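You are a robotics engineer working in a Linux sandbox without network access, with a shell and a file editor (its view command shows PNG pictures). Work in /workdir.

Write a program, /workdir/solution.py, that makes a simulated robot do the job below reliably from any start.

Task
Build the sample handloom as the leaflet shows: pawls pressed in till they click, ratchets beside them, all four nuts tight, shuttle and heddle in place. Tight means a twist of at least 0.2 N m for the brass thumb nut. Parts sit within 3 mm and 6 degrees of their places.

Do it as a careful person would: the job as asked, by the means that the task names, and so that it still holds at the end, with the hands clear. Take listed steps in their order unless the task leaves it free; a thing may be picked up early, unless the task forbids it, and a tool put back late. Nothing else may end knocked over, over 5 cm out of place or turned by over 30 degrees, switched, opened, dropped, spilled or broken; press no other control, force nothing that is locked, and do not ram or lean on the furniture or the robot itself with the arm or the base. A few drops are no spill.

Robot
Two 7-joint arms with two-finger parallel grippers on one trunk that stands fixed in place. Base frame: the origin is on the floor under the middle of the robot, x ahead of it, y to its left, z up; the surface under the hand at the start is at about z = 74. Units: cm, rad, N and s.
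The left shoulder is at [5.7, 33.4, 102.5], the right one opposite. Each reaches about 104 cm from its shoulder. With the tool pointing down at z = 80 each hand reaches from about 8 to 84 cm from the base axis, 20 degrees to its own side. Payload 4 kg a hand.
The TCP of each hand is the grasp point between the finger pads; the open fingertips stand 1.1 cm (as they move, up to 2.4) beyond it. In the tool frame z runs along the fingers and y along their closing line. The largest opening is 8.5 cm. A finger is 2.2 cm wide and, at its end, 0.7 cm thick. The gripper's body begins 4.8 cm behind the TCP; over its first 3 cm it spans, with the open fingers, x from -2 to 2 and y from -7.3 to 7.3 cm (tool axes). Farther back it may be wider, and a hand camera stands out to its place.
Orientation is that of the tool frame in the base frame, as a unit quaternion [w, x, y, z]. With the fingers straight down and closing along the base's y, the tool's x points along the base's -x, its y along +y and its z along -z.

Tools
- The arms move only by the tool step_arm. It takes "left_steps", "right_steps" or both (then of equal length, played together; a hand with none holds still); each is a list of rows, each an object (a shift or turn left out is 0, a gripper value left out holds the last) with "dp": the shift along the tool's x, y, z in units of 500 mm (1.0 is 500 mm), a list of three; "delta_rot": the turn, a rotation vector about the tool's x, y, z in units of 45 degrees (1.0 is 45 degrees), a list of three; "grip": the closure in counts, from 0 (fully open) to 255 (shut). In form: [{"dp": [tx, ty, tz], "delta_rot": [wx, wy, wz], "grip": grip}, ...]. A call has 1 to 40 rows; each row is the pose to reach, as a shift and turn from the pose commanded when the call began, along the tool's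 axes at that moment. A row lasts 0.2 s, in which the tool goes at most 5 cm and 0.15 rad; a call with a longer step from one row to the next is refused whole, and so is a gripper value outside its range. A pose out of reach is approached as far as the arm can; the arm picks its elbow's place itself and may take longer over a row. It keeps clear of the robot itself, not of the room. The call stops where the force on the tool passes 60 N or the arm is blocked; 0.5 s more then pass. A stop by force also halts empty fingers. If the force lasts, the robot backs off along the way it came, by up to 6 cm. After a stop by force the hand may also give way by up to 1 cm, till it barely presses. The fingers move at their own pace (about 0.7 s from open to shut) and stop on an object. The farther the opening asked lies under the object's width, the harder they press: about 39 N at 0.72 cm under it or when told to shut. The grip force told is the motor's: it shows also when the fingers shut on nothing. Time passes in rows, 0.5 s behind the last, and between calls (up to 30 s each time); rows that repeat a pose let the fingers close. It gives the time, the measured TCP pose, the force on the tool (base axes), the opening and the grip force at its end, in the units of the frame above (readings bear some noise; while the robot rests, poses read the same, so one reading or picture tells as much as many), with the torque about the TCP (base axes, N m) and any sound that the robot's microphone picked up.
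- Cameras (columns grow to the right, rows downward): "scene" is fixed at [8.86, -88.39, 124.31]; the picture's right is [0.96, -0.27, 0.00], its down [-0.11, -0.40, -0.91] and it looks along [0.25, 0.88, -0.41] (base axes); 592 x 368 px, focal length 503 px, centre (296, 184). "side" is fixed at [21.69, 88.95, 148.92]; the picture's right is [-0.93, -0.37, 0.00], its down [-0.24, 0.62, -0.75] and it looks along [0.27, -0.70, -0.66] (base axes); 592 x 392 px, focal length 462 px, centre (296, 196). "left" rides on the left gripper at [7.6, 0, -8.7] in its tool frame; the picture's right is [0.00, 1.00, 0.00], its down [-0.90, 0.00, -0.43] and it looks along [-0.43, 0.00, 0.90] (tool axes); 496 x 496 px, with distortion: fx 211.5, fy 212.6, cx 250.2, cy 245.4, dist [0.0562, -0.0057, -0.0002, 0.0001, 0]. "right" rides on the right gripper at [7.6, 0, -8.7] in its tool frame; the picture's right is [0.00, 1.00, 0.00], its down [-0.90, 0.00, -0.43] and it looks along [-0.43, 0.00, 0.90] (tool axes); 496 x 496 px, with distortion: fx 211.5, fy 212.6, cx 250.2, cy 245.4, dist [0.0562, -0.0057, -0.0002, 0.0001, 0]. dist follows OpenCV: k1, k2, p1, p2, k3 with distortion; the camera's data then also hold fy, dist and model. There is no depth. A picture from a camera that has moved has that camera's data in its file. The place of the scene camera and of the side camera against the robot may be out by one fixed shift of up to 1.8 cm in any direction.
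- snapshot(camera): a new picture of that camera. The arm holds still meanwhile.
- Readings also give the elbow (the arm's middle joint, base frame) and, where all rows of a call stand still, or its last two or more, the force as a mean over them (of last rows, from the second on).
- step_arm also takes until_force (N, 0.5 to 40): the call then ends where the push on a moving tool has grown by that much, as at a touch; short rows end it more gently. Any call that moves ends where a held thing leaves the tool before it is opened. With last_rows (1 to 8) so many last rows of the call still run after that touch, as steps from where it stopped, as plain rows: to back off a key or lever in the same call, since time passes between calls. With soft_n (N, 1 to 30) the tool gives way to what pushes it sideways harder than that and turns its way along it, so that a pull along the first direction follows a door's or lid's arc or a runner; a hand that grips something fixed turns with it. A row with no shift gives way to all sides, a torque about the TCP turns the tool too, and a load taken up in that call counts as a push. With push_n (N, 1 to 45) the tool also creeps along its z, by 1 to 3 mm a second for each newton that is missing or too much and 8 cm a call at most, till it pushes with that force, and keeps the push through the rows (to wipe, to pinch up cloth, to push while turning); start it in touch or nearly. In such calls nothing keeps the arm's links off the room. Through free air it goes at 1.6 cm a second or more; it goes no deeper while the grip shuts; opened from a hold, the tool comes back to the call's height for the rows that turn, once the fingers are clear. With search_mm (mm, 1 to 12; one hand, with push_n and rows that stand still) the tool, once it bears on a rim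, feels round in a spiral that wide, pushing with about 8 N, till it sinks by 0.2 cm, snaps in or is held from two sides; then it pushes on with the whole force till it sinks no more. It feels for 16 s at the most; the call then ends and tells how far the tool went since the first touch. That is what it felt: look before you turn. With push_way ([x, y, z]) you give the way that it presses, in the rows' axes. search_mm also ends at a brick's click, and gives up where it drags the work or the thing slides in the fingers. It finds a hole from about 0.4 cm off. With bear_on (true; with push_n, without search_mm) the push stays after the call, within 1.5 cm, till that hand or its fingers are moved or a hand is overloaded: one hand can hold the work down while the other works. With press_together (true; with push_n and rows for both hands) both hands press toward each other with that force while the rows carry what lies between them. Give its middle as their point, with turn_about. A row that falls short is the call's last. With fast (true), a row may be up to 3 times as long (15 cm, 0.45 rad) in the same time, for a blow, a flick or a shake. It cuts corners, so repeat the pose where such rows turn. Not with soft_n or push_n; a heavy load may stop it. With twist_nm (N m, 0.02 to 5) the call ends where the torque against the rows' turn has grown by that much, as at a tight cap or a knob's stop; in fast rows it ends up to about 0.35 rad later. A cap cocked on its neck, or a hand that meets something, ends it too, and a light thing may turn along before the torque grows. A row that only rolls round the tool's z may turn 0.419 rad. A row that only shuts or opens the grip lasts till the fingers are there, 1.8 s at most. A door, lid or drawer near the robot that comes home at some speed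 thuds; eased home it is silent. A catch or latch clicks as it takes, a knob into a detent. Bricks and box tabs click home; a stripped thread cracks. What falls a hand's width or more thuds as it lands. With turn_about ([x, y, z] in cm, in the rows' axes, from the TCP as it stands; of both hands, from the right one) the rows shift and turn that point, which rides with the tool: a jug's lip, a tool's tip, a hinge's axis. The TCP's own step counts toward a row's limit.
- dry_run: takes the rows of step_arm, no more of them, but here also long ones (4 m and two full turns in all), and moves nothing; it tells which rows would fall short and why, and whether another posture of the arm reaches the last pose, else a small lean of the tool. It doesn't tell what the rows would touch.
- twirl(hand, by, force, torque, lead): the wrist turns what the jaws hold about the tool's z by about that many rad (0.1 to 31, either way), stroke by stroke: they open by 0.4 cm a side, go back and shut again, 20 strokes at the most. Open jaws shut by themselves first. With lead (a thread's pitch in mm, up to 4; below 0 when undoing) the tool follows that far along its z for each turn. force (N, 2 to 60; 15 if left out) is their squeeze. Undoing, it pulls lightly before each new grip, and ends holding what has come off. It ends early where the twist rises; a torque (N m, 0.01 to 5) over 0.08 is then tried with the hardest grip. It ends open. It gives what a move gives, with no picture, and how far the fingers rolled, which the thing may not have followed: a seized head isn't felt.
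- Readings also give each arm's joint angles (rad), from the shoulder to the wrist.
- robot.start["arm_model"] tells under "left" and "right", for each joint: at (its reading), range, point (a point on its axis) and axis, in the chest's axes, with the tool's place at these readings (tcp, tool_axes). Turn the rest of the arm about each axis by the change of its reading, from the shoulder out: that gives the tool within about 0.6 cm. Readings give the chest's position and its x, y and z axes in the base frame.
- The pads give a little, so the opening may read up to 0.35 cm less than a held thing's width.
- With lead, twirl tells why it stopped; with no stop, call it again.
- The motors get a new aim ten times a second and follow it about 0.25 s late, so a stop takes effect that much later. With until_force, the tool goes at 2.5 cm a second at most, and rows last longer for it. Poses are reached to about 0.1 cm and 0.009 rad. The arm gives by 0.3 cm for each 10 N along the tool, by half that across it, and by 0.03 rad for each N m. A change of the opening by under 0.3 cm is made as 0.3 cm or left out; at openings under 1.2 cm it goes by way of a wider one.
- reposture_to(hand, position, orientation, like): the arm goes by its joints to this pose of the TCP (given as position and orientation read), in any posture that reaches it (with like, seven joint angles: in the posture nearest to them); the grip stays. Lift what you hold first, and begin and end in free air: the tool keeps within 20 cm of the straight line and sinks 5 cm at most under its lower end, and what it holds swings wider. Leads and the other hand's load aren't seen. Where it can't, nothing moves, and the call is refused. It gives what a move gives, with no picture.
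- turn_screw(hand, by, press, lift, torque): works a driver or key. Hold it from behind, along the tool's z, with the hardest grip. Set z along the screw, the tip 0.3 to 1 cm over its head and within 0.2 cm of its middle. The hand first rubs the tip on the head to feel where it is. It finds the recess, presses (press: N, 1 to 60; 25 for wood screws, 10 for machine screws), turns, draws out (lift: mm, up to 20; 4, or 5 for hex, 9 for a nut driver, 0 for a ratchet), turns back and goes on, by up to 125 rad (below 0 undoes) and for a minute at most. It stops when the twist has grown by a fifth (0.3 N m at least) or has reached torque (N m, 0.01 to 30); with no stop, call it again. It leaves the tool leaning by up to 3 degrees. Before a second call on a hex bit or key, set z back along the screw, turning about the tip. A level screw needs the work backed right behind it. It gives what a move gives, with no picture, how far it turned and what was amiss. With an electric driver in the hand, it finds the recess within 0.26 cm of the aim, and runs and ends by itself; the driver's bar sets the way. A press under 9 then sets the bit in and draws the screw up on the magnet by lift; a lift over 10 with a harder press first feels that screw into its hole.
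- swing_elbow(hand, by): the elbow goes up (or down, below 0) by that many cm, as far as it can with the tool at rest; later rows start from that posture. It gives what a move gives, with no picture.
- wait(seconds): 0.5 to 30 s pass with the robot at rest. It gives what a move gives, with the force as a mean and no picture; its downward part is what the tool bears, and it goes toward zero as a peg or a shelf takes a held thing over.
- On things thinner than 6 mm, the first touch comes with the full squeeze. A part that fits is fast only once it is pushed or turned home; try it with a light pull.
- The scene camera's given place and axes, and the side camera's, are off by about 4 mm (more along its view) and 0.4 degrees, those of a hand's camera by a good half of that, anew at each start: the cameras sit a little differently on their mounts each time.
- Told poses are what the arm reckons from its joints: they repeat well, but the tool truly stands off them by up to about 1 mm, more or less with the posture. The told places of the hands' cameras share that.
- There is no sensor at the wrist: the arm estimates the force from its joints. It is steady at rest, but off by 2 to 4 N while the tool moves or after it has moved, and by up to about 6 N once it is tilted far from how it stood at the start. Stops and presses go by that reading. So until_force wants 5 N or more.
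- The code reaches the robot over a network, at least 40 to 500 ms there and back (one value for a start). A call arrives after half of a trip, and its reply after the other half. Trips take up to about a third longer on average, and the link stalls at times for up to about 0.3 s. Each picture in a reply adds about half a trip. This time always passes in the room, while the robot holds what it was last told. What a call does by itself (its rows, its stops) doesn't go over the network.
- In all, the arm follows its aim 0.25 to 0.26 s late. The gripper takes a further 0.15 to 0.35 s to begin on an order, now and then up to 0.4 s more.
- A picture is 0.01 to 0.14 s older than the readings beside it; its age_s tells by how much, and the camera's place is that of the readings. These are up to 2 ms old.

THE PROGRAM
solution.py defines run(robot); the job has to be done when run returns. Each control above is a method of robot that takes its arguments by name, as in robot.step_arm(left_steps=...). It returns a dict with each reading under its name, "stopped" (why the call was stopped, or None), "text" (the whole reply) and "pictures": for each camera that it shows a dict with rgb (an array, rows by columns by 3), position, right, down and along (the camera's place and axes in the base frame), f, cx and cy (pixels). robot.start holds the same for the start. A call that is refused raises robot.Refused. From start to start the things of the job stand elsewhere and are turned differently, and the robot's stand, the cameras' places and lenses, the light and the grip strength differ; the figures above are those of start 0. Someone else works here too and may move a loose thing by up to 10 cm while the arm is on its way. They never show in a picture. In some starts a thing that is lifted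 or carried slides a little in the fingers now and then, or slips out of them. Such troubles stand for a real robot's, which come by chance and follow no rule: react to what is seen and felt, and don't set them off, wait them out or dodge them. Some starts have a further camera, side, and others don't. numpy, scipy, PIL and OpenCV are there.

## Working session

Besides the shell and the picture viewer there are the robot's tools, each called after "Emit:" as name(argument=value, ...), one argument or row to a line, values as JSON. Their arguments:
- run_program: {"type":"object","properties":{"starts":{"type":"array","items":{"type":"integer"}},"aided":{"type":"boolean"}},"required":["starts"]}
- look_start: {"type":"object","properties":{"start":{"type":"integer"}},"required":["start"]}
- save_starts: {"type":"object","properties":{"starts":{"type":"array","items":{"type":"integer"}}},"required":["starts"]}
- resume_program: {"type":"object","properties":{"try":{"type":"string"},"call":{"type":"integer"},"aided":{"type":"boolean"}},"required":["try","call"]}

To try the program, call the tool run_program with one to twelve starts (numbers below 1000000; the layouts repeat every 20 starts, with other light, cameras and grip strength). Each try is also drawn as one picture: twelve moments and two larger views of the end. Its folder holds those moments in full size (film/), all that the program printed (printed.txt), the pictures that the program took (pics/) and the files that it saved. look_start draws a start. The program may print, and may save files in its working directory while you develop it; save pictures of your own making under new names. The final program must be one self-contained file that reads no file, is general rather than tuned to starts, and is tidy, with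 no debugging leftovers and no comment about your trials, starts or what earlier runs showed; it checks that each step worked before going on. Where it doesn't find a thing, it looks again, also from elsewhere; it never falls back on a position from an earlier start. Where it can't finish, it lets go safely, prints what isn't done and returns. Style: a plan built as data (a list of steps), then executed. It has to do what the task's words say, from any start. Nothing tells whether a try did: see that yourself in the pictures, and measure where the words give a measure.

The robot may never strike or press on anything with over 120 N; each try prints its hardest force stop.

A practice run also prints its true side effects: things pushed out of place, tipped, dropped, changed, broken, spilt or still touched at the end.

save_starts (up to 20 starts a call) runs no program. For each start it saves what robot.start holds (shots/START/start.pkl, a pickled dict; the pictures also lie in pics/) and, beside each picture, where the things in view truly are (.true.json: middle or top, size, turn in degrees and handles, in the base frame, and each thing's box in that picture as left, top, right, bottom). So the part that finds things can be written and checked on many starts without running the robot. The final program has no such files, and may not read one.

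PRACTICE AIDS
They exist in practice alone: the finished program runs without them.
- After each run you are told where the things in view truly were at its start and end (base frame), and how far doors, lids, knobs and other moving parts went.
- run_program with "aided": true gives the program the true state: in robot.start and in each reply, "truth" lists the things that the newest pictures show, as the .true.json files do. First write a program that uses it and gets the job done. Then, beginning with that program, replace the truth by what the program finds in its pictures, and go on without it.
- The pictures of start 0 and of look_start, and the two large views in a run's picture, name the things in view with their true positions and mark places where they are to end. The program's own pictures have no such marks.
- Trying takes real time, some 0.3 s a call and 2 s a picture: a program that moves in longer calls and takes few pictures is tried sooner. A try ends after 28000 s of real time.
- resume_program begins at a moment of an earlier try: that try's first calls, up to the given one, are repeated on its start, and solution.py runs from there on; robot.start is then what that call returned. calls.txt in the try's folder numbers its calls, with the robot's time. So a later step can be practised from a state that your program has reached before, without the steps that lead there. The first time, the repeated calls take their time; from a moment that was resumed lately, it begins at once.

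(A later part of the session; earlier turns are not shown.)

```bash
cd /workdir; cat src/j_build.py
```

```text
# ---------------------------------------------------------------- building

THREAD_PITCH, NUT_TORQUE = 1.0, 0.3

# The heddle's way into its slots, leaning on its front lower edge: that edge's place across and along them and its
# height over their rims, then the lean and the pitch. One end goes in first, and the edge then finds the front walls.
EDGE_FIRST = np.array([(-0.2, -0.3, 0.7, 25, 1.2), (-0.2, -0.3, -0.03, 25, 1.2), (-0.2, 0.22, -0.03, 25, 1.2),
                       (-0.2, 0.22, -0.3, 25, 0), (-0.2, 0, -0.3, 25, 0), (-0.72, 0, -0.33, 25, 0),
                       (-0.88, 0, -0.42, 0, 0), (-0.6, 0, -1.1, 0, 0)])


@dataclass(eq=False)
class Step:
    """One part to put in, with its seat in the base's frame.

    It slides down till it stands off its seat by so much. It counts as down within the slack, and as in place
    within the play. It may be wriggled round its swivel point, or led in edge first. The push is given in the grip.
    Secure takes the part home and tells whether it got there.
    """
    name: str
    kind: Kind
    seat: np.ndarray
    slack: float = 0.45
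    play: float = 0.2
    stands_off: float = 0.0
    swivel: tuple = None
    edge_first: bool = False
    push: float = 0.0
    secure: object = None


def squared(pose, hold):
    """A part's pose in the tool's frame once the pads have centred and squared it."""
    axis = pose[:3, :3] @ hold.axis
    out = spin(np.cross(axis, Y * np.sign(axis[1]))) @ pose
    pinched = apply(inv(pose), (0, 0, finger_tip(hold.width) - 0.7))
    pinched += hold.axis * (hold.axis @ (hold.point - pinched))
    out[:3, 3] = apply(pose, pinched) * (1, 0, 1) - out[:3, :3] @ pinched
    return out


class Builder(Finder):
    """Puts the parts together, step by step."""

    def __init__(self, robot, plan):
        super().__init__(robot)
        self.to_do, self.troubles = list(plan), dict.fromkeys(plan, 0)

    # -- taking and setting down

    def close_on(self, part, move, views):
        """Looks once more from just over the part and closes the fingers on it. Returns how it is held."""
        hand, kind, hold = move.hand, part.kind, move.grasp.hold
        self.travel(hand, move.start @ move.approach @ shift(0, 0, -STANDOFF), move.opening)
        view, others = hand.look(), self.solids(part)
        level = levelled(kind, move.start)[1] < 1
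        fit = fit_pose(views + [view], kind.shape, move.start, others,
                       leeway((0.02, 0.02, 5) if level else 3, 0.3), (4, 3, 2, 2))
        last = fit_pose([view], kind.shape, fit.pose, others, leeway(0.3, 0.08), (4, 3, 2))
        DBG('  take', hand.name, ypr(fit.pose), 'by', ypr(inv(move.start) @ fit.pose), fit.support, last.support, last.count)  #dbg
        if last.support < 0.42 and last.count > 12:
            raise Trouble(f"the {kind.name} is no longer where it was")
        tool = fit.pose @ move.approach
        hand.move(tool @ shift(0, 0, 0.5 - STANDOFF))
        hand.move(tool, 0.4, until_force=9)
        if gap(hand.pose, tool)[0] > 0.35:
            DBG('  blocked', ypr(inv(tool) @ hand.pose), hand.force)  #dbg
            raise Trouble(f"the fingers do not get round the {kind.name}")
        hand.grip(0)
        DBG('  held', hand.opening, ypr(inv(tool) @ hand.pose), hand.force)  #dbg
        if abs(hand.opening - hold.width) > 0.35:
            hand.grip(max(move.opening, hand.opening + LET_GO))
            raise Trouble(f"the {kind.name} is not squarely between the fingers")
        return Held(kind, squared(inv(hand.pose) @ fit.pose, hold), width=hold.width, origin=fit.pose)

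    def trace_hold(self):
        hand, held = self.hand, self.held
        DBG('  ref')  #dbg
        held.trace = traced(hand.look(), held.kind.shape, hand.pose @ held.pose, self.solids())

    def take(self, part, move, views):
        """Closes on a loose part and lifts it straight up."""
        self.held = self.close_on(part, move, views)
        self.loose.remove(part)
        self.trace_hold()
        self.hand.lift(max(3, part.kind.entry + 1.5) if self.on_loom(part.pose) else 3)
        self.still_held()

    def back_away(self, hand):
        hand.draw_back(2 * STANDOFF)
        self.rest(hand)

    def hand_over(self, offer, seat):
        """Holds the part out and lets the other hand take it. Returns that hand's move to the seat."""
        giver, given, taker, views = self.hand, self.held, offer.taker, []
        self.travel(giver, self.tool_for(offer.end))
        self.check_hold(giver.look())
        with self.standing_by(taker) as part:
            try:
                move = Planner(self, part, giver, hands=[taker], holder=giver.solids()).to_seat(seat)
                if move.hand is None or not self.measure(taker, part, move.start @ move.approach, views):
                    raise Trouble(f"the {taker.name} hand cannot take the {part.kind.name} over")
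                move.start = min(part.pose @ part.kind.twins, key=lambda T: gap(T, move.start)[1])
                taken = self.close_on(part, move, views)
            except Trouble:
                self.back_away(taker)
                raise
        self.held, self.working = replace(taken, origin=None), [taker]
        with self.standing_by(giver):
            giver.grip(given.width + 2 * LET_GO)
            self.back_away(giver)
        self.trace_hold()
        return move

    def check_hold(self, view):
        """Measures how the part has slid down or swung between the pads. Returns whether it still sits well."""
        hand, held = self.hand, self.held
        T, closing, pivot = hand.pose @ held.pose, hand.pose[:3, 1], hand.pose @ shift(0, 0, 1.5)
        best = rate_pose([view], held.trace, T)
        still = best  #dbg
        if best.count < 20:
            return True
        if best.support < 0.72:
            down = unit(closing[2] * closing - Z)
            fit = best_of(rate_pose([view], held.trace, shift(drop * down) @ T) for drop in np.arange(-0.6, 1.4, 0.05))
            best = fit if fit.support > max(0.55, best.support + 0.1) else best
        if best.support < 0.5:
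            hold = leeway((0.05, 4, 0.05), (0.5, 0.01, 0.06), frame(view.eye, closing, T[:3, 3] - view.eye))
            jolts = [shift(step, 0, 0) @ turn(Y, angle) for step in (0, -0.5, 0.5) for angle in (0, -6, 6, -15, 15)]
            fit = best_of(fit_pose([view], held.trace, pivot @ jolt @ inv(pivot) @ T, hold=hold,
                                   reaches=(10, 7, 5, 3, 2, 2)) for jolt in jolts)
            best = fit if fit.support > best.support + 0.17 else best
        DBG('  in hand', *((ypr(inv(pivot) @ f.pose @ inv(T) @ pivot)[[0, 2, 4]], f.support) for f in ([still] if best is still else [still, best])), still.count)  #dbg
        held.pose = inv(hand.pose) @ best.pose
        distance, angle = gap(T, best.pose)
        return best.support > 0.36 and distance < (0.9 if held.kind.small else 2.5) and angle < 12

    def tool_for(self, pose, rise=0.0):
        return shift(0, 0, rise) @ pose @ inv(self.held.pose)

    def height_over(self, pose):
        return (self.hand.pose @ self.held.pose)[2, 3] - pose[2, 3]

    def lower(self, goal, entry, slack, search_mm=3):
        """Lets the held part down onto its goal, feeling for the way in where it bears on a rim."""
        hand = self.hand
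        if self.height_over(goal) > entry:
            hand.move(self.tool_for(goal, entry + 0.6), 1.5)
            hand.move(self.tool_for(goal, entry + 0.4))
        hand.move(self.tool_for(goal, -0.4), 0.15, until_force=6)
        DBG('  lowered', (hand.pose @ self.held.pose - goal)[:3, 3], hand.force)  #dbg
        if search_mm and self.height_over(goal) > slack:
            hand.press(7, 3)
            DBG('  pushed', (hand.pose @ self.held.pose - goal)[:3, 3])  #dbg
        before = np.inf
        while search_mm and slack < self.height_over(goal) < before - 0.3:
            self.still_held()
            before = self.height_over(goal)
            hand.press(8, 3, search_mm=search_mm)
            DBG('  searched', (hand.pose @ self.held.pose - goal)[:3, 3], brief(hand.reply)[17:200])  #dbg
        self.still_held()
        return -0.6 < self.height_over(goal) <= slack

    def lead_in(self, seat):
        """Levels the heddle on the rims of its slots and leads it into them. Returns whether it got past the rims."""
        hand, held, goal = self.hand, self.held, self.base @ seat
        entry, beside = held.kind.entry, self.base @ shift(0.9, 0, 0) @ seat
        hand.play([self.tool_for(T, entry + rise) for T, rise in ((goal, 2.5), (beside, 2.5), (beside, 1.2))])
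        hand.move(self.tool_for(beside, entry - 1), 0.15, until_force=7)
        self.still_held()
        short = entry - self.height_over(goal)
        DBG('  touched', short, hand.force)  #dbg
        if abs(short) > 0.85:
            return False
        held.pose = inv(hand.pose) @ shift(0, 0, short) @ hand.pose @ held.pose
        edge = shift(held.kind.shape.skin.min(0) * (1, 0, 1))
        rims = shift(0, 0, entry) @ self.base @ shift(seat[:3, 3] + edge[2, 3] * Z)
        way = np.concatenate([np.linspace(a, b, 8)[1:] for a, b in zip(EDGE_FIRST, EDGE_FIRST[1:])])
        from_edge = inv(edge) @ at_height(seat, 0)
        tools = [self.tool_for(rims @ shift(x, y, z) @ turn(X, -pitch) @ turn(Y, -lean) @ from_edge)
                 for x, y, z, lean, pitch in way]
        hand.lift(1)
        hand.move(tools[0], 1.0)
        stopped = hand.play(tools, until_force=18)
        DBG('  led in', stopped, ypr(inv(goal) @ hand.pose @ held.pose), hand.force)  #dbg
        self.still_held()
        return not stopped

    def wriggle(self, point):
        """Swings the held part a little to and fro round one of its points while it is pushed down."""
        hand = self.hand
        hub = shift(apply(hand.pose @ self.held.pose, point))
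        swings = [hub @ turn(Z, 4 * np.sin(k * np.pi / 8)) @ inv(hub) @ hand.pose for k in range(1, 17)]
        hand.play(swings, push_n=8, push_way=list(-hand.pose[2, :3]))
        self.still_held()

    def let_go(self):
        """Opens the fingers and draws back. Returns the part, which is then a loose one."""
        hand, part = self.hand, Part(self.held.kind, self.hand.pose @ self.held.pose, handled=True)
        hand.grip(self.held.width + LET_GO)
        self.held = None
        self.loose.append(part)
        hand.draw_back(STANDOFF)
        return part

    def set_down(self, end, anyhow=False):
        kind = self.held.kind
        self.travel(self.hand, self.tool_for(end, 3))
        self.check_hold(self.hand.look())
        if not self.lower(end, 0.8 if kind.small else 1.8, 0.6, 0 if kind.small else 3) and not anyhow:
            self.hand.lift(2)
            raise Trouble("something is in the way on the felt")
        part = self.let_go()
        part.pose = kind.tidied(levelled(kind, part.pose)[0])

    def put_aside(self, seat):
        """Sets the held part down on free felt, or else where it came from. A long one goes back to its rack."""
        hand, held, end = self.hand, self.held, self.held.origin
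        if held.kind.small or end is None or self.on_loom(end):
            planner = Planner(self, Part(held.kind, hand.pose @ held.pose))
            rests = [(rest @ twin, 4 * (rank > 0)) for rank, rest in enumerate(held.kind.rests)
                     for twin in (SAME if held.kind.small else held.kind.twins[:4])]
            ends, costs = planner.resting_places(seat[:3, 3], rests)
            tools = ends.reshape(-1, 4, 4) @ inv(held.pose)
            costs = costs + leaning(tools, 30, 62) + turning(tools, hand.pose)
            index = planner.easiest(hand, tools, costs, (held.width + LET_GO,), 3, 40)[1]
            end = end if index is None else ends[index]
        if end is None:
            raise Unfinished(f"there is no room to set the {held.kind.name} down")
        self.trying = hand, self.tool_for(end)
        self.set_down(end, anyhow=True)

    def shove(self, part):
        """Slides a part that no hand can take to a more open place, with the shut fingers."""
        hand, tool, step = Planner(self, part).to_open_ground()
        if hand is None:
            return
        DBG('  shove', hand.name, ypr(tool), step)  #dbg
        self.call_on(hand)
        self.trying = hand, tool
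        self.travel(hand, tool @ shift(0, 0, -STANDOFF), 0)
        hand.move(tool, 0.4, until_force=9)
        if gap(hand.pose, tool)[0] < 0.35:
            hand.move(shift(step + 0.7 * unit(step)) @ tool, 0.4, until_force=15)
            hand.move(shift(-0.7 * unit(step)) @ hand.pose)
            part.pose = shift((hand.pose - tool)[:3, 3] * (1, 1, 0)) @ part.pose
            DBG('  shoved', (hand.pose - tool)[:3, 3])  #dbg
        hand.draw_back(STANDOFF)
        hand.grip(3)

    # -- putting in

    def aim(self, seat, rise):
        """Brings the held part over its seat and measures both by the camera."""
        for _ in range(3):
            self.travel(self.hand, self.tool_for(self.base @ seat, rise))
            view, before = self.hand.look(), self.base
            if not self.check_hold(view):
                raise Trouble(f"the {self.held.kind.name} has slid too far in the fingers")
            if not self.follow_loom([view], self.load()):
                self.find_loom()
            elif gap(before, self.base)[0] < 1:
                return
        raise Trouble("the loom does not stay in sight")

    def put_in(self, step, seat):
        """Puts the held part into its seat, aiming first from over the top of the loom."""
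        hand, kind = self.hand, step.kind
        over_all = STUD_TOP + 2 - apply(seat, kind.shape.skin)[:, 2].min()
        if over_all > kind.entry + 3 and hand.arm.posture(self.tool_for(self.base @ seat, over_all + 1)) is not None:
            self.aim(seat, over_all)
        for attempt in range(4):
            self.aim(seat, kind.entry + 1.5)
            goal = shift(0, 0, step.stands_off) @ self.base @ seat
            if step.edge_first:
                down = self.lead_in(seat) and self.lower(goal, kind.entry, step.slack, 0)
            else:
                down = self.lower(goal, kind.entry - step.stands_off, step.slack, 3 + attempt // 2)
            if down and step.swivel and self.height_over(goal) > 0.13:
                self.wriggle(step.swivel)
                DBG('  wriggled', (hand.pose @ self.held.pose - goal)[:3, 3])  #dbg
                down = self.height_over(goal) < 0.25
            if down:
                if step.push and not hand.clicked and tilt_of(-hand.pose[:3, 2]) < 5:
                    hand.press(step.push)
                return
            hand.lift(kind.entry + 1.5 - self.height_over(self.base @ seat))
            self.still_held()
        raise Trouble(f"the {step.name} does not go in")

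    def stand_over(self, step, height, opening):
        """Takes the handier hand upright over the part just built. Returns the pose with its tips at this height."""
        def tool(y):
            return frame(apply(self.base @ step.seat, (height + finger_tip(opening)) * Z), y, -Z)

        planner, tools = Planner(self, self.built[-1]), np.array([tool(T[:3, 1]) for T in turns(Z, 30)])
        (_, index, _), hand = min(((planner.easiest(hand, tools, turning(tools, hand.pose) + (hand is not self.hand),
                                                    (opening,), STANDOFF, 25), hand) for hand in self.hands),
                                  key=lambda option: option[0][0])
        if index is None:
            raise Trouble(f"no hand gets at the {step.name} from above")
        self.call_on(hand)
        self.travel(hand, shift(0, 0, STANDOFF) @ tools[index], opening)
        if not self.follow_loom([hand.look()]):
            raise Trouble("the loom is not where it was")
        return tool(hand.pose[:3, 1])

    def press_home(self, step):
        """Presses on a pawl's top with the shut fingers till it clicks, unless it has already."""
        for force in (35, 45):
            if not any(hand.clicked for hand in self.hands):
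                tool = self.stand_over(step, 3, 0)
                self.hand.move(shift(0, 0, 1.2) @ tool, 1.5)
                self.hand.move(shift(0, 0, -0.3) @ tool, 0.15, until_force=7)
                self.hand.press(force, 8)
                self.hand.draw_back(STANDOFF)
                self.hand.grip(3)
                DBG('  pressed', force, self.hand.clicked)  #dbg
        return any(hand.clicked for hand in self.hands)

    def tighten(self, step):
        """Runs a nut down its thread till it is tight on its block."""
        opening = NUTS.holds[0].width + 1
        tool = self.stand_over(step, 0.1, opening)
        hand, rolled = self.hand, 0
        hand.move(shift(0, 0, STANDOFF - 1) @ tool)
        for _ in range(6):
            hand.move(tool, 0.4, until_force=12)
            reply = hand.call("twirl", hand=hand.name, by=25, lead=THREAD_PITCH, torque=NUT_TORQUE)
            rolled += reply.get("fingers rolled", 0)
            DBG('  twirled', (hand.pose - tool)[:3, 3], hand.force, brief(reply))  #dbg
            if hand.opening < opening - 0.5:
                hand.grip(opening)
            tight = "rose to the torque" in reply["text"]
            if tight and rolled > 30:
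                break
            tool = frame(tool[:3, 3] * Z + hand.pose[:3, 3] * (1, 1, 0), hand.pose[:3, 1], -Z)
            tool = at_height(tool, BASE_Z + step.seat[2, 3] + finger_tip(opening) + 0.1 - min(rolled, 25) / 90)
        hand.draw_back(STANDOFF)
        return tight and self.lies_in(self.built[-1], step.seat, 0.28)

    # -- the steps

    def choose(self, part, step):
        """The move to the seat, or a first one towards it where that is much the easier. Tells which it is."""
        planner, seat = Planner(self, part), self.base @ step.seat
        if not planner.can_take():
            return Move(NEVER), False
        if part.kind is not step.kind:
            return planner.out_of_the_way(), False
        direct, detour = planner.to_seat(seat), 12 if part.handled else 2.5
        if direct.hand is None or part.kind.small and direct.cost > detour + 1.5:
            fallen = not part.kind.small and levelled(part.kind, part.pose)[1] + tilt_of(part.pose[:3, 2]) > 30
            aside = planner.to_other_hand(seat) if fallen else planner.to_felt(seat)
            if aside.hand is None and not part.kind.small:
                aside = planner.to_felt(seat) if fallen else planner.to_other_hand(seat)
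            if aside.hand is not None and (direct.hand is None or aside.cost + detour < direct.cost):
                aside.cost += detour
                return aside, False
        return direct, True

    def attempt(self, step, part):
        """Takes one part on by one move. Returns whether it is then in its seat."""
        for hand in self.hands:
            hand.clicked = False
        seat = min(step.seat @ step.kind.twins, key=lambda T: gap(self.base @ T, part.pose)[1])
        if part.kind is step.kind and gap(self.base @ seat, part.pose)[0] < 0.4 and self.confirm(step, part, seat):
            return True
        move, views = self.choose(part, step)[0], None
        hand = move.hand or self.nearest_hand(part.pose[:3, 3])
        for _ in range(3):
            views = self.examine(hand, part, None if move.hand is None else move.start @ move.approach)
            if views is None:
                return False
            move, direct = self.choose(part, step)
            if move.hand in (hand, None):
                break
            hand = move.hand
        if move.hand is None:
            self.shove(part)
        if move.hand is not self.hand:
            raise Trouble(f"no hand can take the {part.kind.name} as it lies")
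        DBG('move', step.name, hand.name, direct, move.cost, ypr(move.start @ move.approach), ypr(move.end @ move.grasp.tool), move.grasp.hold.point, move.opening)  #dbg
        self.trying = hand, move.start @ move.approach
        self.take(part, move, views)
        self.trying = hand, move.end @ move.grasp.tool
        if move.taker:
            move, hand = self.hand_over(move, self.base @ step.seat), move.taker
            self.trying = hand, move.end @ move.grasp.tool
        elif not direct:
            self.set_down(move.end)
            return False
        seat = inv(self.base) @ move.end
        hand.clicked = False
        self.put_in(step, seat)
        if not self.confirm(step, self.let_go(), seat):
            raise Trouble(f"the {step.name} is not in its place")
        return True

    def confirm(self, step, part, seat):
        """Counts a loose part as built if it has clicked into its seat or shows in it."""
        seated = step.push and self.hand.clicked
        seated = seated or self.lies_in(part, shift(0, 0, step.stands_off) @ seat, step.play)
        if seated:
            self.loose.remove(part)
            self.built.append(Part(step.kind, seat, step=step))
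        return seated

    def audit(self):
        """Finds the loom afresh, and takes up the step again of each part that has been knocked out of its seat."""
        views = self.find_loom()
        tied = [view.moved(inv(self.base)) for view in views]
        for part in self.built[::-1]:
            over = union(later.solids() for later in self.built[self.built.index(part) + 1:])
            if part.step.secure or over.room(apply(shift(0, 0, 1) @ part.pose, part.kind.shape.skin)) < -0.3:
                continue
            if not (self.shown_in(part, part.pose, 0.3, tied) or self.lies_in(part, part.pose, 0.3)):
                print(f"{part.step.name}: it has come out of its place")
                self.built.remove(part)
                self.loose.append(Part(part.kind, self.base @ part.pose, handled=True))
                self.to_do.insert(0, part.step)
                self.troubles[part.step] += 2

    def next_part(self, step):
        """The part that lies in the seat's way, else the easiest one for the step or one that hems that in."""
        seat = self.base @ step.seat
        if not any(part.kind is step.kind for part in self.loose):
            self.seek([step.kind], self.nearest_hand(seat[:3, 3]), seat[:3, 3])
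        for part in self.loose:
            if part.solids().room(apply(seat, step.kind.shape.skin)) < 0.1:
                return part
        parts = [part for part in self.loose if part.kind is step.kind]
        costs = [self.choose(part, step)[0].cost + 2 * part.troubles - 3 * part.handled for part in parts]
        if min(costs) > 15:
            for part, other in itertools.product(parts, self.loose):
                if (other.kind.small and other.kind is not step.kind and gap(part.pose, other.pose)[0] < 14
                        and not Planner(self, part).can_take() and Planner(self, part, other).can_take()
                        and self.choose(other, step)[0].hand is not None):
                    return other
        return parts[np.argmin(costs)]

    def install(self, step):
        """Does one step, going on from where things stand after each trouble, unless an earlier one is then undone."""
        placed, part, trouble = False, None, None
        for _ in range(16):
            if self.troubles[step] > 8:
                break
            try:
                if trouble:
                    self.recover(step, part, trouble, afresh=self.troubles[step] in (3, 6) and not placed)
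                trouble = self.trying = None
                if not placed and step is not self.to_do[0]:
                    return
                if not placed:
                    part = self.next_part(step)
                    placed = self.attempt(step, part)
                if placed and step.secure and not step.secure(self, step):
                    raise Trouble(f"the {step.name} has not gone home")
                if placed:
                    print(f"{step.name}: done")
                    self.to_do.remove(step)
                    return
            except (Trouble, ValueError) as error:
                print(f"{step.name}: {error}")
                trouble = error
                self.troubles[step] += 3 if isinstance(error, Lost) else 1
        raise Unfinished(f"the {step.name} could not be put in")

    def recover(self, step, part, trouble, afresh):
        """Empties the hand, takes it clear and looks at what may have changed."""
        hand = self.hand
        if self.trying and not isinstance(trouble, Slipped):
            self.failed.append(self.trying)
        self.trying = None
        if part in self.loose:
            part.troubles += 1
        if isinstance(trouble, Slipped):
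            lost, self.held = self.held, None
            where = apply(hand.pose, lost.pose[:3, 3])
            hand.move(shift(0, 0, 3) @ hand.pose, opening=5)
            self.find_loom()
            self.seek([lost.kind], hand, where, lost.origin)
        elif self.held:
            self.put_aside(self.base @ step.seat)
        else:
            hand.draw_back(2)
        self.audit()
        if afresh and not isinstance(trouble, Slipped):
            self.survey_again()

    def draw_base_near(self):
        """Slides the base a little where a stud is out of an upright hand's easy reach."""
        studs = apply(self.base, [(s * STUD_X, t * STUD_Y, 0) for s in SIDES for t in SIDES])
        part, things = Part(BASES, self.base), self.solids(with_loom=False).floors(False)

        def cost(step):
            reach = max(min(norm((stud + step - hand.arm.shoulder)[:2]) for hand in self.hands) for stud in studs)
            blocked = things.room(apply(shift(step) @ self.base, BASE.skin)) < 0.45
            return max(reach, 69) + 0.15 * norm(step) + NEVER * blocked

        steps = [np.array((x, y, 0)) for x in np.arange(-3.3, 0.1, 0.3) for y in np.arange(-3, 3.1, 0.5)]
        step = min((step for step in steps if norm(step) < 4), key=cost)
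        if cost(np.zeros(3)) < 70.3 or cost(step) > cost(np.zeros(3)):
            return
        base, self.base = self.base, None
        move = Planner(self, part).best_move(np.array([shift(step) @ base]), most=40)
        self.base = base
        DBG('shift base', step, cost(step), move.cost)  #dbg
        if move.hand is None:
            raise Unfinished("the base is too far off")
        hand, tool = move.hand, move.start @ move.approach
        self.call_on(hand)
        self.travel(hand, tool @ shift(0, 0, -STANDOFF), move.opening)
        if self.follow_loom([hand.look()]):
            hand.move(self.base @ move.grasp.tool, 0.6, until_force=9)
            hand.grip(0)
            if abs(hand.opening - move.grasp.hold.width) < 0.35:
                before = hand.pose
                hand.move(shift(step) @ hand.pose, 0.4, until_force=20)
                self.base = shift((hand.pose - before)[:3, 3] * (1, 1, 0)) @ self.base
            hand.grip(move.grasp.hold.width + LET_GO)
            hand.draw_back(STANDOFF)
        self.find_loom()

    def stand_clear(self):
        """Lets go of what is held, as low as it can, and takes both hands away."""
        if self.held:
            self.hand.move(at_height(self.hand.pose, TABLE_Z + 2), 0.3, until_force=7)
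            self.let_go()
        for hand in self.working:
            self.rest(hand)
```

```bash
cd /workdir; cat src/b_kit.py src/e_kinds.py src/g_bench.py
```

```text
# ---------------------------------------------------------------- the kit and the hand

TABLE_Z = 74.0
STUD_X, STUD_Y, STUD_TOP = 7.2, 11.5, 8.2
SOCKET_X, SOCKET_Y = 7.06, -14.15
AXLE_X, SHUTTLE_X, BEARING_HOLE = 10.0, -3.8, 1.7
BASE_THICK, BOARD_THICK = 1.6, 0.8
BASE_Z = TABLE_Z + BOARD_THICK + BASE_THICK
SIDES = (-1, 1)


def make_base():
    z = (-BASE_THICK, 0)
    socket = (SOCKET_Y - 0.63, SOCKET_Y + 0.63)
    solids = box(12.5, (8.5, 13.2), z) + box(12.5, (-8.5, socket[1]), z) + box(12.5, (socket[0], -15.65), z)
    solids += box(SOCKET_X - 0.63, socket, z)
    for s in SIDES:
        solids += box((7 * s, 12.5 * s), 8.5, z) + box(((SOCKET_X + 0.63) * s, 12.5 * s), socket, z)
        solids += union(rod(Z, (0, STUD_TOP), 0.3, (s * STUD_X, t * STUD_Y, 0)) for t in SIDES)
    return Shape(solids, step=0.6)


def make_cheek():
    solids = box(12.2, 1, (-2.5, 1.0))
    sections = (1.25, 2.35, 2.5), (2.35, 5.27, 1.9), (5.27, 9.36, 2.5), (9.36, 10.64, 1.6), (10.64, 12.2, 2.5)
    for s in SIDES:
        for x0, x1, top in sections:
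            solids += box((s * x0, s * x1), 1, (1.0, top))
        solids += box(1.25, (0.57 * s, s), (1.0, 2.5))
    return Shape(solids, holes(0.33, (-STUD_X, 0, 2.5), (STUD_X, 0, 2.5)), step=0.5)


def make_beam():
    sections = (((13.21, 12.56), 1.08), ((12.56, -13.49), 0.59), (10.25, 1.25), (8.4, 1.53),
                ((-13.49, -14.68), 2.05), ((-14.68, -16.55), 1.42))
    return Shape(union(rod(Y, extent, radius) for extent, radius in sections), step=0.5, faint=0.11)


def make_bearing():
    solids = box(2.9, 1, (-0.4, 0.7)) + box((-2.9, 0.4), 1, (-0.7, -0.4)) + box((1.8, 2.9), 1, (-0.7, -0.4))
    return Shape(solids, holes(0.33, (-BEARING_HOLE, 0, -0.7), (-BEARING_HOLE, 0, 0.7)))


def make_post():
    solids = box(1.19, 0.48, (-2.7, -1.44)) + box(1.8, 1, (-1.44, -0.68)) + box(1.8, (0.51, 1), (-0.68, 2.7))
    return Shape(solids + union(box((0.645 * s, 1.8 * s), (-1, 0.51), (-0.68, 2.7)) for s in SIDES))


def make_heddle():
    solids = union(box(0.6, 11.95, (3.0 * s, 4.4 * s)) + box(0.6, (10.15 * s, 11.95 * s), 3.0) for s in SIDES)
    joints = [ring(((0, y), (0.6, y)), 4.4 * s, 0.15) for y in (10.15, 11.95) for s in SIDES]
    return Shape(solids + box(0.03, 10.15, 3.0), joints, step=0.6, faint=0.16)


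def make_shuttle():
    stick, yarn = ((1.3, 0), (1.3, 13.2), (0.6, 13.2), (0, 12.72)), ((1.08, 0), (1.08, 8.3), (0.72, 10), (0, 10))
    edges = [ring(quarter, s * z, 0.7) for quarter, z in ((stick, 0.22), (yarn, 0.3)) for s in SIDES]
    return Shape(box(1.3, 13.2, 0.22) + box(0.7, 9, 0.55), edges, sharp=False)


BASE, CHEEK, BEAM, BEARING = make_base(), make_cheek(), make_beam(), make_bearing()
POST, HEDDLE, SHUTTLE = make_post(), make_heddle(), make_shuttle()
PAWL = Shape(box(0.6, 0.6, 3.0))
NUT = Shape(rod(Z, (-0.3, 0.8), 1.33) + rod(Z, (-0.8, -0.3), 0.73), holes(0.29, (0, 0, -0.8), (0, 0, 0.8)), step=0.25)

# The tray that the kit comes on and what stands round it, from the middle of the base's top as it is laid out.
TABLE = box(90, 120, (-12, TABLE_Z - BASE_Z))
BOARD = box((-20.85, 14.05), (-45.75, 42.25), (TABLE_Z - BASE_Z, -BASE_THICK))
HOLDERS = union(box(half_x, half_y, (-BASE_THICK, top)).moved(shift(x, y, 0)) for x, y, half_x, half_y, top in (
    (10, 33.7, 2.25, 1.2, 0), (10, 39.2, 2.25, 1.2, 0), (-17, -6.8, 1.3, 1.3, 0), (-17, -12.8, 1.3, 1.3, 0),
    (0, 27.2, 7, 0.35, 0), (0, 29.2, 7, 0.35, 0), (-11.3, -35.8, 0.5, 1.75, -0.3), (11.3, -35.8, 0.5, 1.75, -0.3),
    *((x, y, 0.5, 1.6, 0.9) for y in (-21.2, -28.9) for x in (-16.3, 6.7))))
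HEDDLE_IN_RACK = shift(0, 28.2, 2.75) @ turn(Z, 90)
LEAFLET = (box((0, 16), (-24.5, 18.5), (-2, 31)).moved(shift(15.3, 0, -2.2) @ turn(Y, 29.4))
           + box((24, 48), (-24.5, 18.5), (-3, 10)))
YELLOW_RAG, GREY_RAG = box((4, 29), (45.5, 68), (-3, 0.6)), box((10, 29), (-49.5, -68), (-3, 0))


def finger_tip(opening):
    """How far the fingertips stand beyond the TCP."""
    return np.sqrt(5.75 ** 2 - (opening / 2 - 0.57) ** 2) - 3.3


def pads(opening):
    tip = finger_tip(opening)
    return union(box(1.1, (s * opening / 2, s * (opening / 2 + 0.75)), (tip - 3.8, tip)) for s in SIDES)


def links(opening):
    """The links that carry the pads, in the tool's frame."""
    tip, pad = finger_tip(opening), opening / 2
    knuckle = np.interp(opening, (0, 4, 8.5), (-6.4, -7.3, -8.8))
    out = Solids()
    for s in SIDES:
        joint = (0, s * (pad + 2.55), tip - 5.1)
        out += bar((0, s * (pad + 0.6), tip - 3.6), joint, 1.4, 0.55)
        out += bar((0, s * (pad + 0.75), tip - 4.1), (0, s * 1.3, -7.8), 1.95, 0.6)
        out += bar(joint, (0, s * 6.1, knuckle), 1.4, 0.55)
    return out


PALM = box(3.0, 3.8, (-6.3, -9)) + box(1.4, 6.7, (-7.5, -9.5)) + rod(Z, (-8, -14), 3.8)
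WRIST = (rod(Z, (-14, -34), 4.7) + box((3.5, 10.3), 1.8, (-7.8, -13)) + box((4, 7.5), 4.6, (-14, -18.5))
         + box((-6, -3.5), 2.2, (-8, -13)))
BODY_SKIN = (PALM + WRIST).skin(1.6)


def gripper(opening):
    return pads(opening) + links(opening) + PALM


@functools.lru_cache(None)
def hand_skin(opening):
    """Points on the hand, and the extra room that each wants: none at the pads, most at the wrist."""
    groups = (pads(opening).skin(0.45), 0), (links(opening).skin(0.9), 0.15), (BODY_SKIN, 0.9)
    return np.concatenate([p for p, _ in groups]), np.concatenate([np.full(len(p), extra) for p, extra in groups])


# ---------------------------------------------------------------- the kinds of part

@dataclass
class Hold:
    """A way to take a part: the point between the pads, the line they close on, how far the tips may pass it."""
    point: tuple
    axis: np.ndarray
    width: float
    bites: tuple
    cost: float = 0.0


@dataclass(eq=False)
class Kind:
    """Twins are the turns that leave a part as it was, flips those that only leave it looking much the same.

    Rests are the ways it may lie, the right way up first. The core is what has the materials' colours.
    The entry is how far over its seat it first meets the loom.
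    """
    name: str
    shape: Shape
    materials: dict
    twins: list
    flips: list
    rests: list
    holds: list
    entry: float = 0.0
    core: Solids = None

    def __post_init__(self):
        core = self.core or self.shape.solids
        points = np.random.default_rng(0).uniform(self.shape.skin.min(0) - 1.2, self.shape.skin.max(0) + 1.2, (9000, 3))
        distance = core.distance(points)
        self.inside, self.around = points[distance < -0.1][:100], points[(distance > 0.45) & (distance < 1.1)][:160]
        self.outward = unit(np.column_stack([core.distance(self.around + 0.1 * axis) - core.distance(self.around)
                                             for axis in (X, Y, Z)]))
        self.ups = np.array([(rest @ twin)[2, :3] for rest in self.rests for twin in self.twins])
        self.small = self.shape.size < 10

    def tidied(self, T):
        """The same pose, with a round or square part spun so that its frame lies as level as it can."""
        if self.shape is PAWL:
            return min(T @ self.twins, key=lambda twin: abs(twin[2, 1]) - twin[2, 2] + gap(T, twin)[1] / 1000)
        if self.shape is BEAM:
            return frame(T[:3, 3], T[:3, 1], Z - T[2, 1] * T[:3, 1])
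        if self.shape is NUT:
            return frame(T[:3, 3], np.cross(Z, T[:3, 2]) if norm(T[:2, 2]) > 0.01 else Y, T[:3, 2])
        return T


def turns(axis, step):
    return [turn(axis, angle) for angle in range(0, 360, step)]


SAME = [np.eye(4)]
HALF_TURNS = SAME + [turn(axis, 180) for axis in (Z, X, Y)]
ANY_FACE = SAME + [turn(X, 90), turn(X, -90), turn(Y, 90), turn(Y, -90), turn(X, 180)]
LEANS = [T for angle in (45, 25, 65) for T in (turn(X, angle), turn(Y, angle), turn(X, 90) @ turn(Z, angle))]
DARK = {"dark wood": 1, "pale wood": 0.04}

BASES = Kind("base", BASE, {"pale wood": 1, "brass": 0.5}, SAME, HALF_TURNS[:2], SAME,
             [Hold((-9.75, 1, -0.8), X, 5.5, (0.3,))], core=BASE.solids[~BASE.solids.is_rod])
PAWLS = Kind("pawl", PAWL, {"red": 1, "orange": 0.3}, [flip @ T for flip in turns(X, 180) for T in turns(Z, 90)],
             turns(Z, 30)[:3], ANY_FACE[:4:3],
             [Hold((0, 0, 0.4), Y, 1.2, (0.9, 0.3, -0.1)), Hold((0, 0, 1.7), Y, 1.2, (0.9, 0.3, -0.1, -0.4), 1)], 1.1)
CHEEKS = Kind("cheek", CHEEK, {"red wood": 1, "red": 0.8, "orange": 0.6, "dark wood": 0.5, "pale wood": 0.15},
              turns(Z, 180), HALF_TURNS[::2], ANY_FACE[:2],
              [Hold((0, 0, 1.5), Y, 2.0, (1.4, 0.8, 0.3)), Hold((4.6, 0, 0.5), Y, 2.0, (1.2,), 3),
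               Hold((7.3, 0, 0.5), Y, 2.0, (1.2,), 6), Hold((11, 0, 0.5), Y, 2.0, (1.2,), 8),
               Hold((7.3, 0, 0), Z, 5.0, (0.6, 0.1, -0.2), 4), Hold((11.2, 0, 0), Z, 5.0, (0.6, 0.1, -0.2), 6)], 8.2)
CLOTH_BEAMS, WARP_BEAMS = (Kind(name, BEAM, {material: 1}, turns(Y, 10), HALF_TURNS[:2], SAME,
                                [Hold((0, y, 0), X, 3.05, (0.9, 0.5), abs(y + 2)) for y in (-2, -7, 4)],
                                1.6, rod(Y, 8.4, 1.53))
                           for name, material in (("cloth beam", "green"), ("warp beam", "cream")))
BEARINGS = Kind("bearing block", BEARING, DARK, SAME, HALF_TURNS, ANY_FACE,
                [Hold((-1.5, 0, 0), Y, 2.0, (0.35, 0, -0.15)), Hold((-2.1, 0, 0), Y, 2.0, (0.35, 0), 0.4),
                 Hold((0, 0, 0), Y, 2.0, (0.35, 0, -0.15), 1), Hold((1.6, 0, 0), Y, 2.0, (0.35, 0), 1.5),
                 Hold((0, 0, 0), X, 5.8, (0.35, 0), 3)], 3.2)
NUTS = Kind("thumb nut", NUT, {"brass": 1}, turns(Z, 30),
            turns(X, 180) + [shift(0, 0, 0.5) @ turn(X, 180)] + [turn(axis, 50 * s) for axis in (X, Y) for s in SIDES],
            [turn(Y, angle) for angle in (0, 90, 180, 43)],
            [Hold((0, 0, 0.25), Y, 2.56, (0.55, 0.25, -0.05)), Hold((0, 0, -0.53), Y, 2.56, (0.6,), 3)], 1.8)
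POSTS = Kind("heddle block", POST, DARK, SAME,
             [shift(0, 0, 0.65) @ T @ shift(0, 0, -0.65) for T in HALF_TURNS], ANY_FACE,
             [Hold((0, 0, 1.1), X, 3.6, (0.6, 0.2, -0.2)), Hold((0, 0, 1.1), Y, 2.0, (0.6, 0.2), 0.7),
              Hold((0, 0, -0.2), X, 3.6, (0.6, 0.2), 1), Hold((0, 0, 0), Z, 5.4, (0.6, 0.2), 2)], 1.3)
SHUTTLES = Kind("shuttle", SHUTTLE, {"orange": 1, "red wood": 0.5, "red": 0.5}, HALF_TURNS,
                SAME + [turn(Y, 35 * s) for s in SIDES], ANY_FACE[:4:3],
                [Hold((0, y, 0), X, 2.6, (0.55, 0.3), y) for y in (0, 4, 7.5, 11.5)]
                + [Hold((0, 6, 0), Z, 1.25, (0.3,), 8)], 0.6, box(0.95, 10, 0.5))
HEDDLES = Kind("heddle", HEDDLE, {"grey": 1, "cream": 1, "dark wood": 0.6, "pale wood": 0.15},
               HALF_TURNS, SAME, ANY_FACE[:4:3],
               [Hold((0, 0, 3.7), X, 1.2, (0.7,)), Hold((0, 7, 3.7), X, 1.2, (0.7,), 6),
                Hold((0, 6.5, 3.7), Z, 1.4, (-0.2,), 4)], 3.4, box(0.5, 10.15, 3))


# ---------------------------------------------------------------- the bench and moving over it

OVER_LOOSE_PARTS = TABLE_Z + 13


@dataclass(eq=False)
class Part:
    kind: Kind
    pose: np.ndarray
    handled: bool = False
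    troubles: int = 0
    step: object = None

    def solids(self):
        return self.kind.shape.solids.moved(self.pose)


@dataclass(eq=False)
class Held(Part):
    """A part in the fingers: its pose in the tool's frame, the pose it was taken from and the edges it showed there."""
    width: float = 0.0
    origin: np.ndarray = None
    trace: Shape = None


class Bench:
    """What is known to stand on the table, and the two hands that work over it, one at a time."""

    def __init__(self, robot):
        self.hands = [Hand(robot, "left"), Hand(robot, "right")]
        self.tray = self.base = self.held = self.waiting = None
        self.loose, self.built = [], []
        self.working = list(self.hands)
        self.trying, self.failed = None, []

    @property
    def hand(self):
        return self.working[0]

    def nearest_hand(self, point):
        """The hand to send to a point: the one that holds something, or else the nearer."""
        return self.hand if self.held else min(self.hands, key=lambda hand: norm(hand.arm.shoulder - point))

    def fixtures(self):
        if self.tray is None:
            return box((15, 150), 120, (TABLE_Z - 10, TABLE_Z + 12))
        return (TABLE + BOARD + HOLDERS + LEAFLET + YELLOW_RAG + GREY_RAG).moved(self.tray)

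    def loom(self):
        """The base with all that is built on it, as one shape."""
        return Shape.joined([(BASE, np.eye(4))] + [(part.kind.shape, part.pose) for part in self.built])

    def solids(self, *left_out, with_loom=True):
        out = self.fixtures() + union(part.solids() for part in self.loose if part not in left_out)
        if self.waiting and self.waiting not in left_out:
            out += self.waiting.solids()
        if with_loom and self.base is not None:
            out += (BASE.solids + union(part.solids() for part in self.built if part not in left_out)).moved(self.base)
        return out

    def on_loom(self, T):
        x, y, z = apply(inv(self.base), T[:3, 3])
        return abs(x) < 13 and abs(y) < 15 and z > 1

    def load(self):
        """The solids of what the working hand holds."""
        return self.held.solids().moved(self.hand.pose) if self.held else Solids()

    def skin(self, opening):
        """Points on a hand and what it holds, and the extra room that each wants."""
        points, extra = hand_skin(round(min(opening, WIDE), 1))
        load = apply(self.held.pose, self.held.kind.shape.skin) if self.held else np.zeros((0, 3))
        return np.r_[points, load], np.r_[extra, np.zeros(len(load))]

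    def still_held(self):
        if self.held and self.hand.opening < self.held.width - 0.5:
            raise Slipped(f"a {self.held.kind.name} slipped out of the {self.hand.name} hand")

    def failures_at(self, hand, T):
        """How often this hand has had trouble in about this pose."""
        return sum(who is hand and gap(T, before)[0] < 2 and gap(T, before)[1] < 20 for who, before in self.failed)

    def call_on(self, hand):
        """Sends the other hand to its resting place."""
        for other in self.hands:
            if other is not hand and other in self.working:
                self.rest(other)
        self.working = [hand]

    @contextlib.contextmanager
    def standing_by(self, other):
        """The working hand waits with its part, which counts as a loose one, while the other hand moves round it."""
        hand, held = self.hand, self.held
        part = Part(held.kind, hand.pose @ held.pose)
        self.loose.append(part)
        self.waiting, self.held, self.working = hand, None, [other]
        try:
            yield part
        finally:
            self.loose.remove(part)
            self.waiting, self.held, self.working = None, held, [hand]

    def rest(self, hand):
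        self.travel(hand, shift(14, 69 * hand.side, 103) @ turn(Z, 90 * hand.side) @ DOWN)

    def route(self, hand, goal, opening):
        """The lowest clear way to the goal that the joints can follow, in three legs: up, across and down."""
        joints = hand.arm.posture(goal, 0.05)
        if joints is None:
            raise Trouble(f"the {hand.name} hand cannot reach that far")
        solids, (points, extra) = self.solids(), self.skin(max(opening, hand.opening))
        lowest = min(goal[2, 3], hand.pose[2, 3])
        if not self.held and norm((goal - hand.pose)[:2, 3]) > 6:
            lowest = max(lowest, OVER_LOOSE_PARTS)

        def room(T):
            return solids.room(apply(T, points), extra)

        for wanted, draw_in in itertools.product((1.5, 0.5), (0, 4, 9)):
            tries = 0
            for z in np.arange(lowest, 114, 2.0):
                start, end = (self.over(hand, T, z, draw_in) for T in (hand.pose, goal))
                across = hand.crossing(start, end, joints)
                if any(room(T) < wanted for T in across[::-1] + [start]):
                    continue
                legs = between(hand.pose, start, 2), across, between(end, goal, 2.5)
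                path = sum(legs, [])
                if draw_in and any(room(T) < max(0, min(wanted, room(goal), room(hand.pose)) - 0.1) for T in path):
                    continue
                if hand.arm.track(path, hand.joints)[1] > min(0.03, hand.arm.margin(hand.joints) - 0.01):
                    return legs, joints
                tries += 1
                if tries == 3:
                    break
        return None, joints

    @staticmethod
    def over(hand, T, z, draw_in):
        """A pose raised to at least z, and drawn in towards the middle of the arm's reach."""
        out = apply(T, WRIST_POINT)[:2] - hand.arm.shoulder[:2]
        return shift(*(unit(out) * draw_in * np.sign(45 - norm(out))), 0) @ at_height(T, max(z, T[2, 3]))

    def travel(self, hand, goal, opening=None):
        """Takes the tool to the goal, clear of all that is known."""
        for _ in range(3):
            legs, joints = self.route(hand, goal, opening or hand.opening)
            for leg in legs or ():
                if leg is not legs[1] and len(leg) == 1 and gap(hand.pose, leg[0])[0] < 0.15:
                    continue
                stopped = hand.play(leg, opening if leg is legs[1] else None)
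                self.still_held()
                if "force" in (stopped or "") or norm(hand.force) > 20:
                    self.failed.append((hand, goal))
                    raise Trouble(f"the {hand.name} arm met something on its way")
                if stopped:
                    break
            if legs and not stopped and gap(hand.pose, goal)[1] < 2:
                return
            self.unwind(hand, goal, joints)
        self.failed.append((hand, goal))
        raise Trouble(f"the {hand.name} arm finds no way")

    def unwind(self, hand, goal, joints):
        """Goes by the joints, high over the bench, where no straight way suits the wrist."""
        DBG('  unwind', hand.name, ypr(hand.pose), ypr(goal))  #dbg
        start, end = (self.over(hand, T, 102, 10) for T in (hand.pose, goal))
        for T in (self.over(hand, hand.pose, 92, 1), start):
            hand.move(T)
            self.still_held()
        like = hand.arm.solve(end, joints)
        hand.reposture(end, like if hand.arm.margin(like) > 0.1 else joints)
        self.still_held()

    def lookout(self, hand, target, distance, apart_from=(), near=None, sight=None, slant=15, broadside=np.zeros(3)):
        """A tool pose whose camera has a clear sight of the target, from another side than the given views.

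        Broadside is the line of a long thing, which is best seen from across it.
        """
        solids = self.solids()
        near = hand.pose if near is None else near
        now = hand.arm.posture(near, 0)
        points, extra = self.skin(hand.opening)
        aim = CAMERA[:3, :3] @ unit(np.array([0, -0.12, 1]))
        options = []
        stances = itertools.product(range(0, 360, 30), (-35, -18, 0, 18), (-24, 0, 24), (0, 5, 11))
        for yaw, pitch, roll, farther in stances:
            T = turn(Z, yaw) @ turn(Y, -pitch) @ turn(X, roll) @ DOWN
            ray = T[:3, :3] @ aim
            T[:3, 3] = target - (distance + farther) * ray - T[:3, :3] @ CAMERA[:3, 3]
            spread = min([np.degrees(norm(ray - unit(target - view.eye))) for view in apart_from] + [34])
            cost = gap(near, T)[1] / 60 + abs(tilt_of(-ray) - slant) / 15 + farther / 6 + (34 - spread) / 6
            options.append((cost + 4 * (abs(ray @ broadside) + abs(T[:3, 0] @ broadside)), T))
        best = None
        around = target + np.array([(1, 1, 0.7), (1, -1, 0.7), (-1, 1, 0.7), (-1, -1, 0.7)])
        for cost, T in sorted(options, key=lambda option: option[0]):
            if best is not None and cost > best[0]:
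                break
            joints = hand.arm.posture(T, 0.05)
            if hand.arm.margin(joints) < 0.25 or solids.room(apply(T, points), extra) < 1.5:
                continue
            cost += 4 * (sight or solids).hides(around, apply(T, CAMERA[:3, 3])).mean()
            cost += 3 * self.failures_at(hand, T) + (0 if now is None else abs(joints - now).max() / 3)
            if best is None or cost < best[0]:
                best = cost, T
        if best is None:
            raise Trouble(f"the {hand.name} hand cannot get a sight of that place")
        return best[1]

    def look_at(self, hand, target, distance, **options):
        self.call_on(hand)
        self.travel(hand, self.lookout(hand, np.asarray(target, float), distance, **options))
        view = hand.look()
        view.blockers += self.load()
        return view
```

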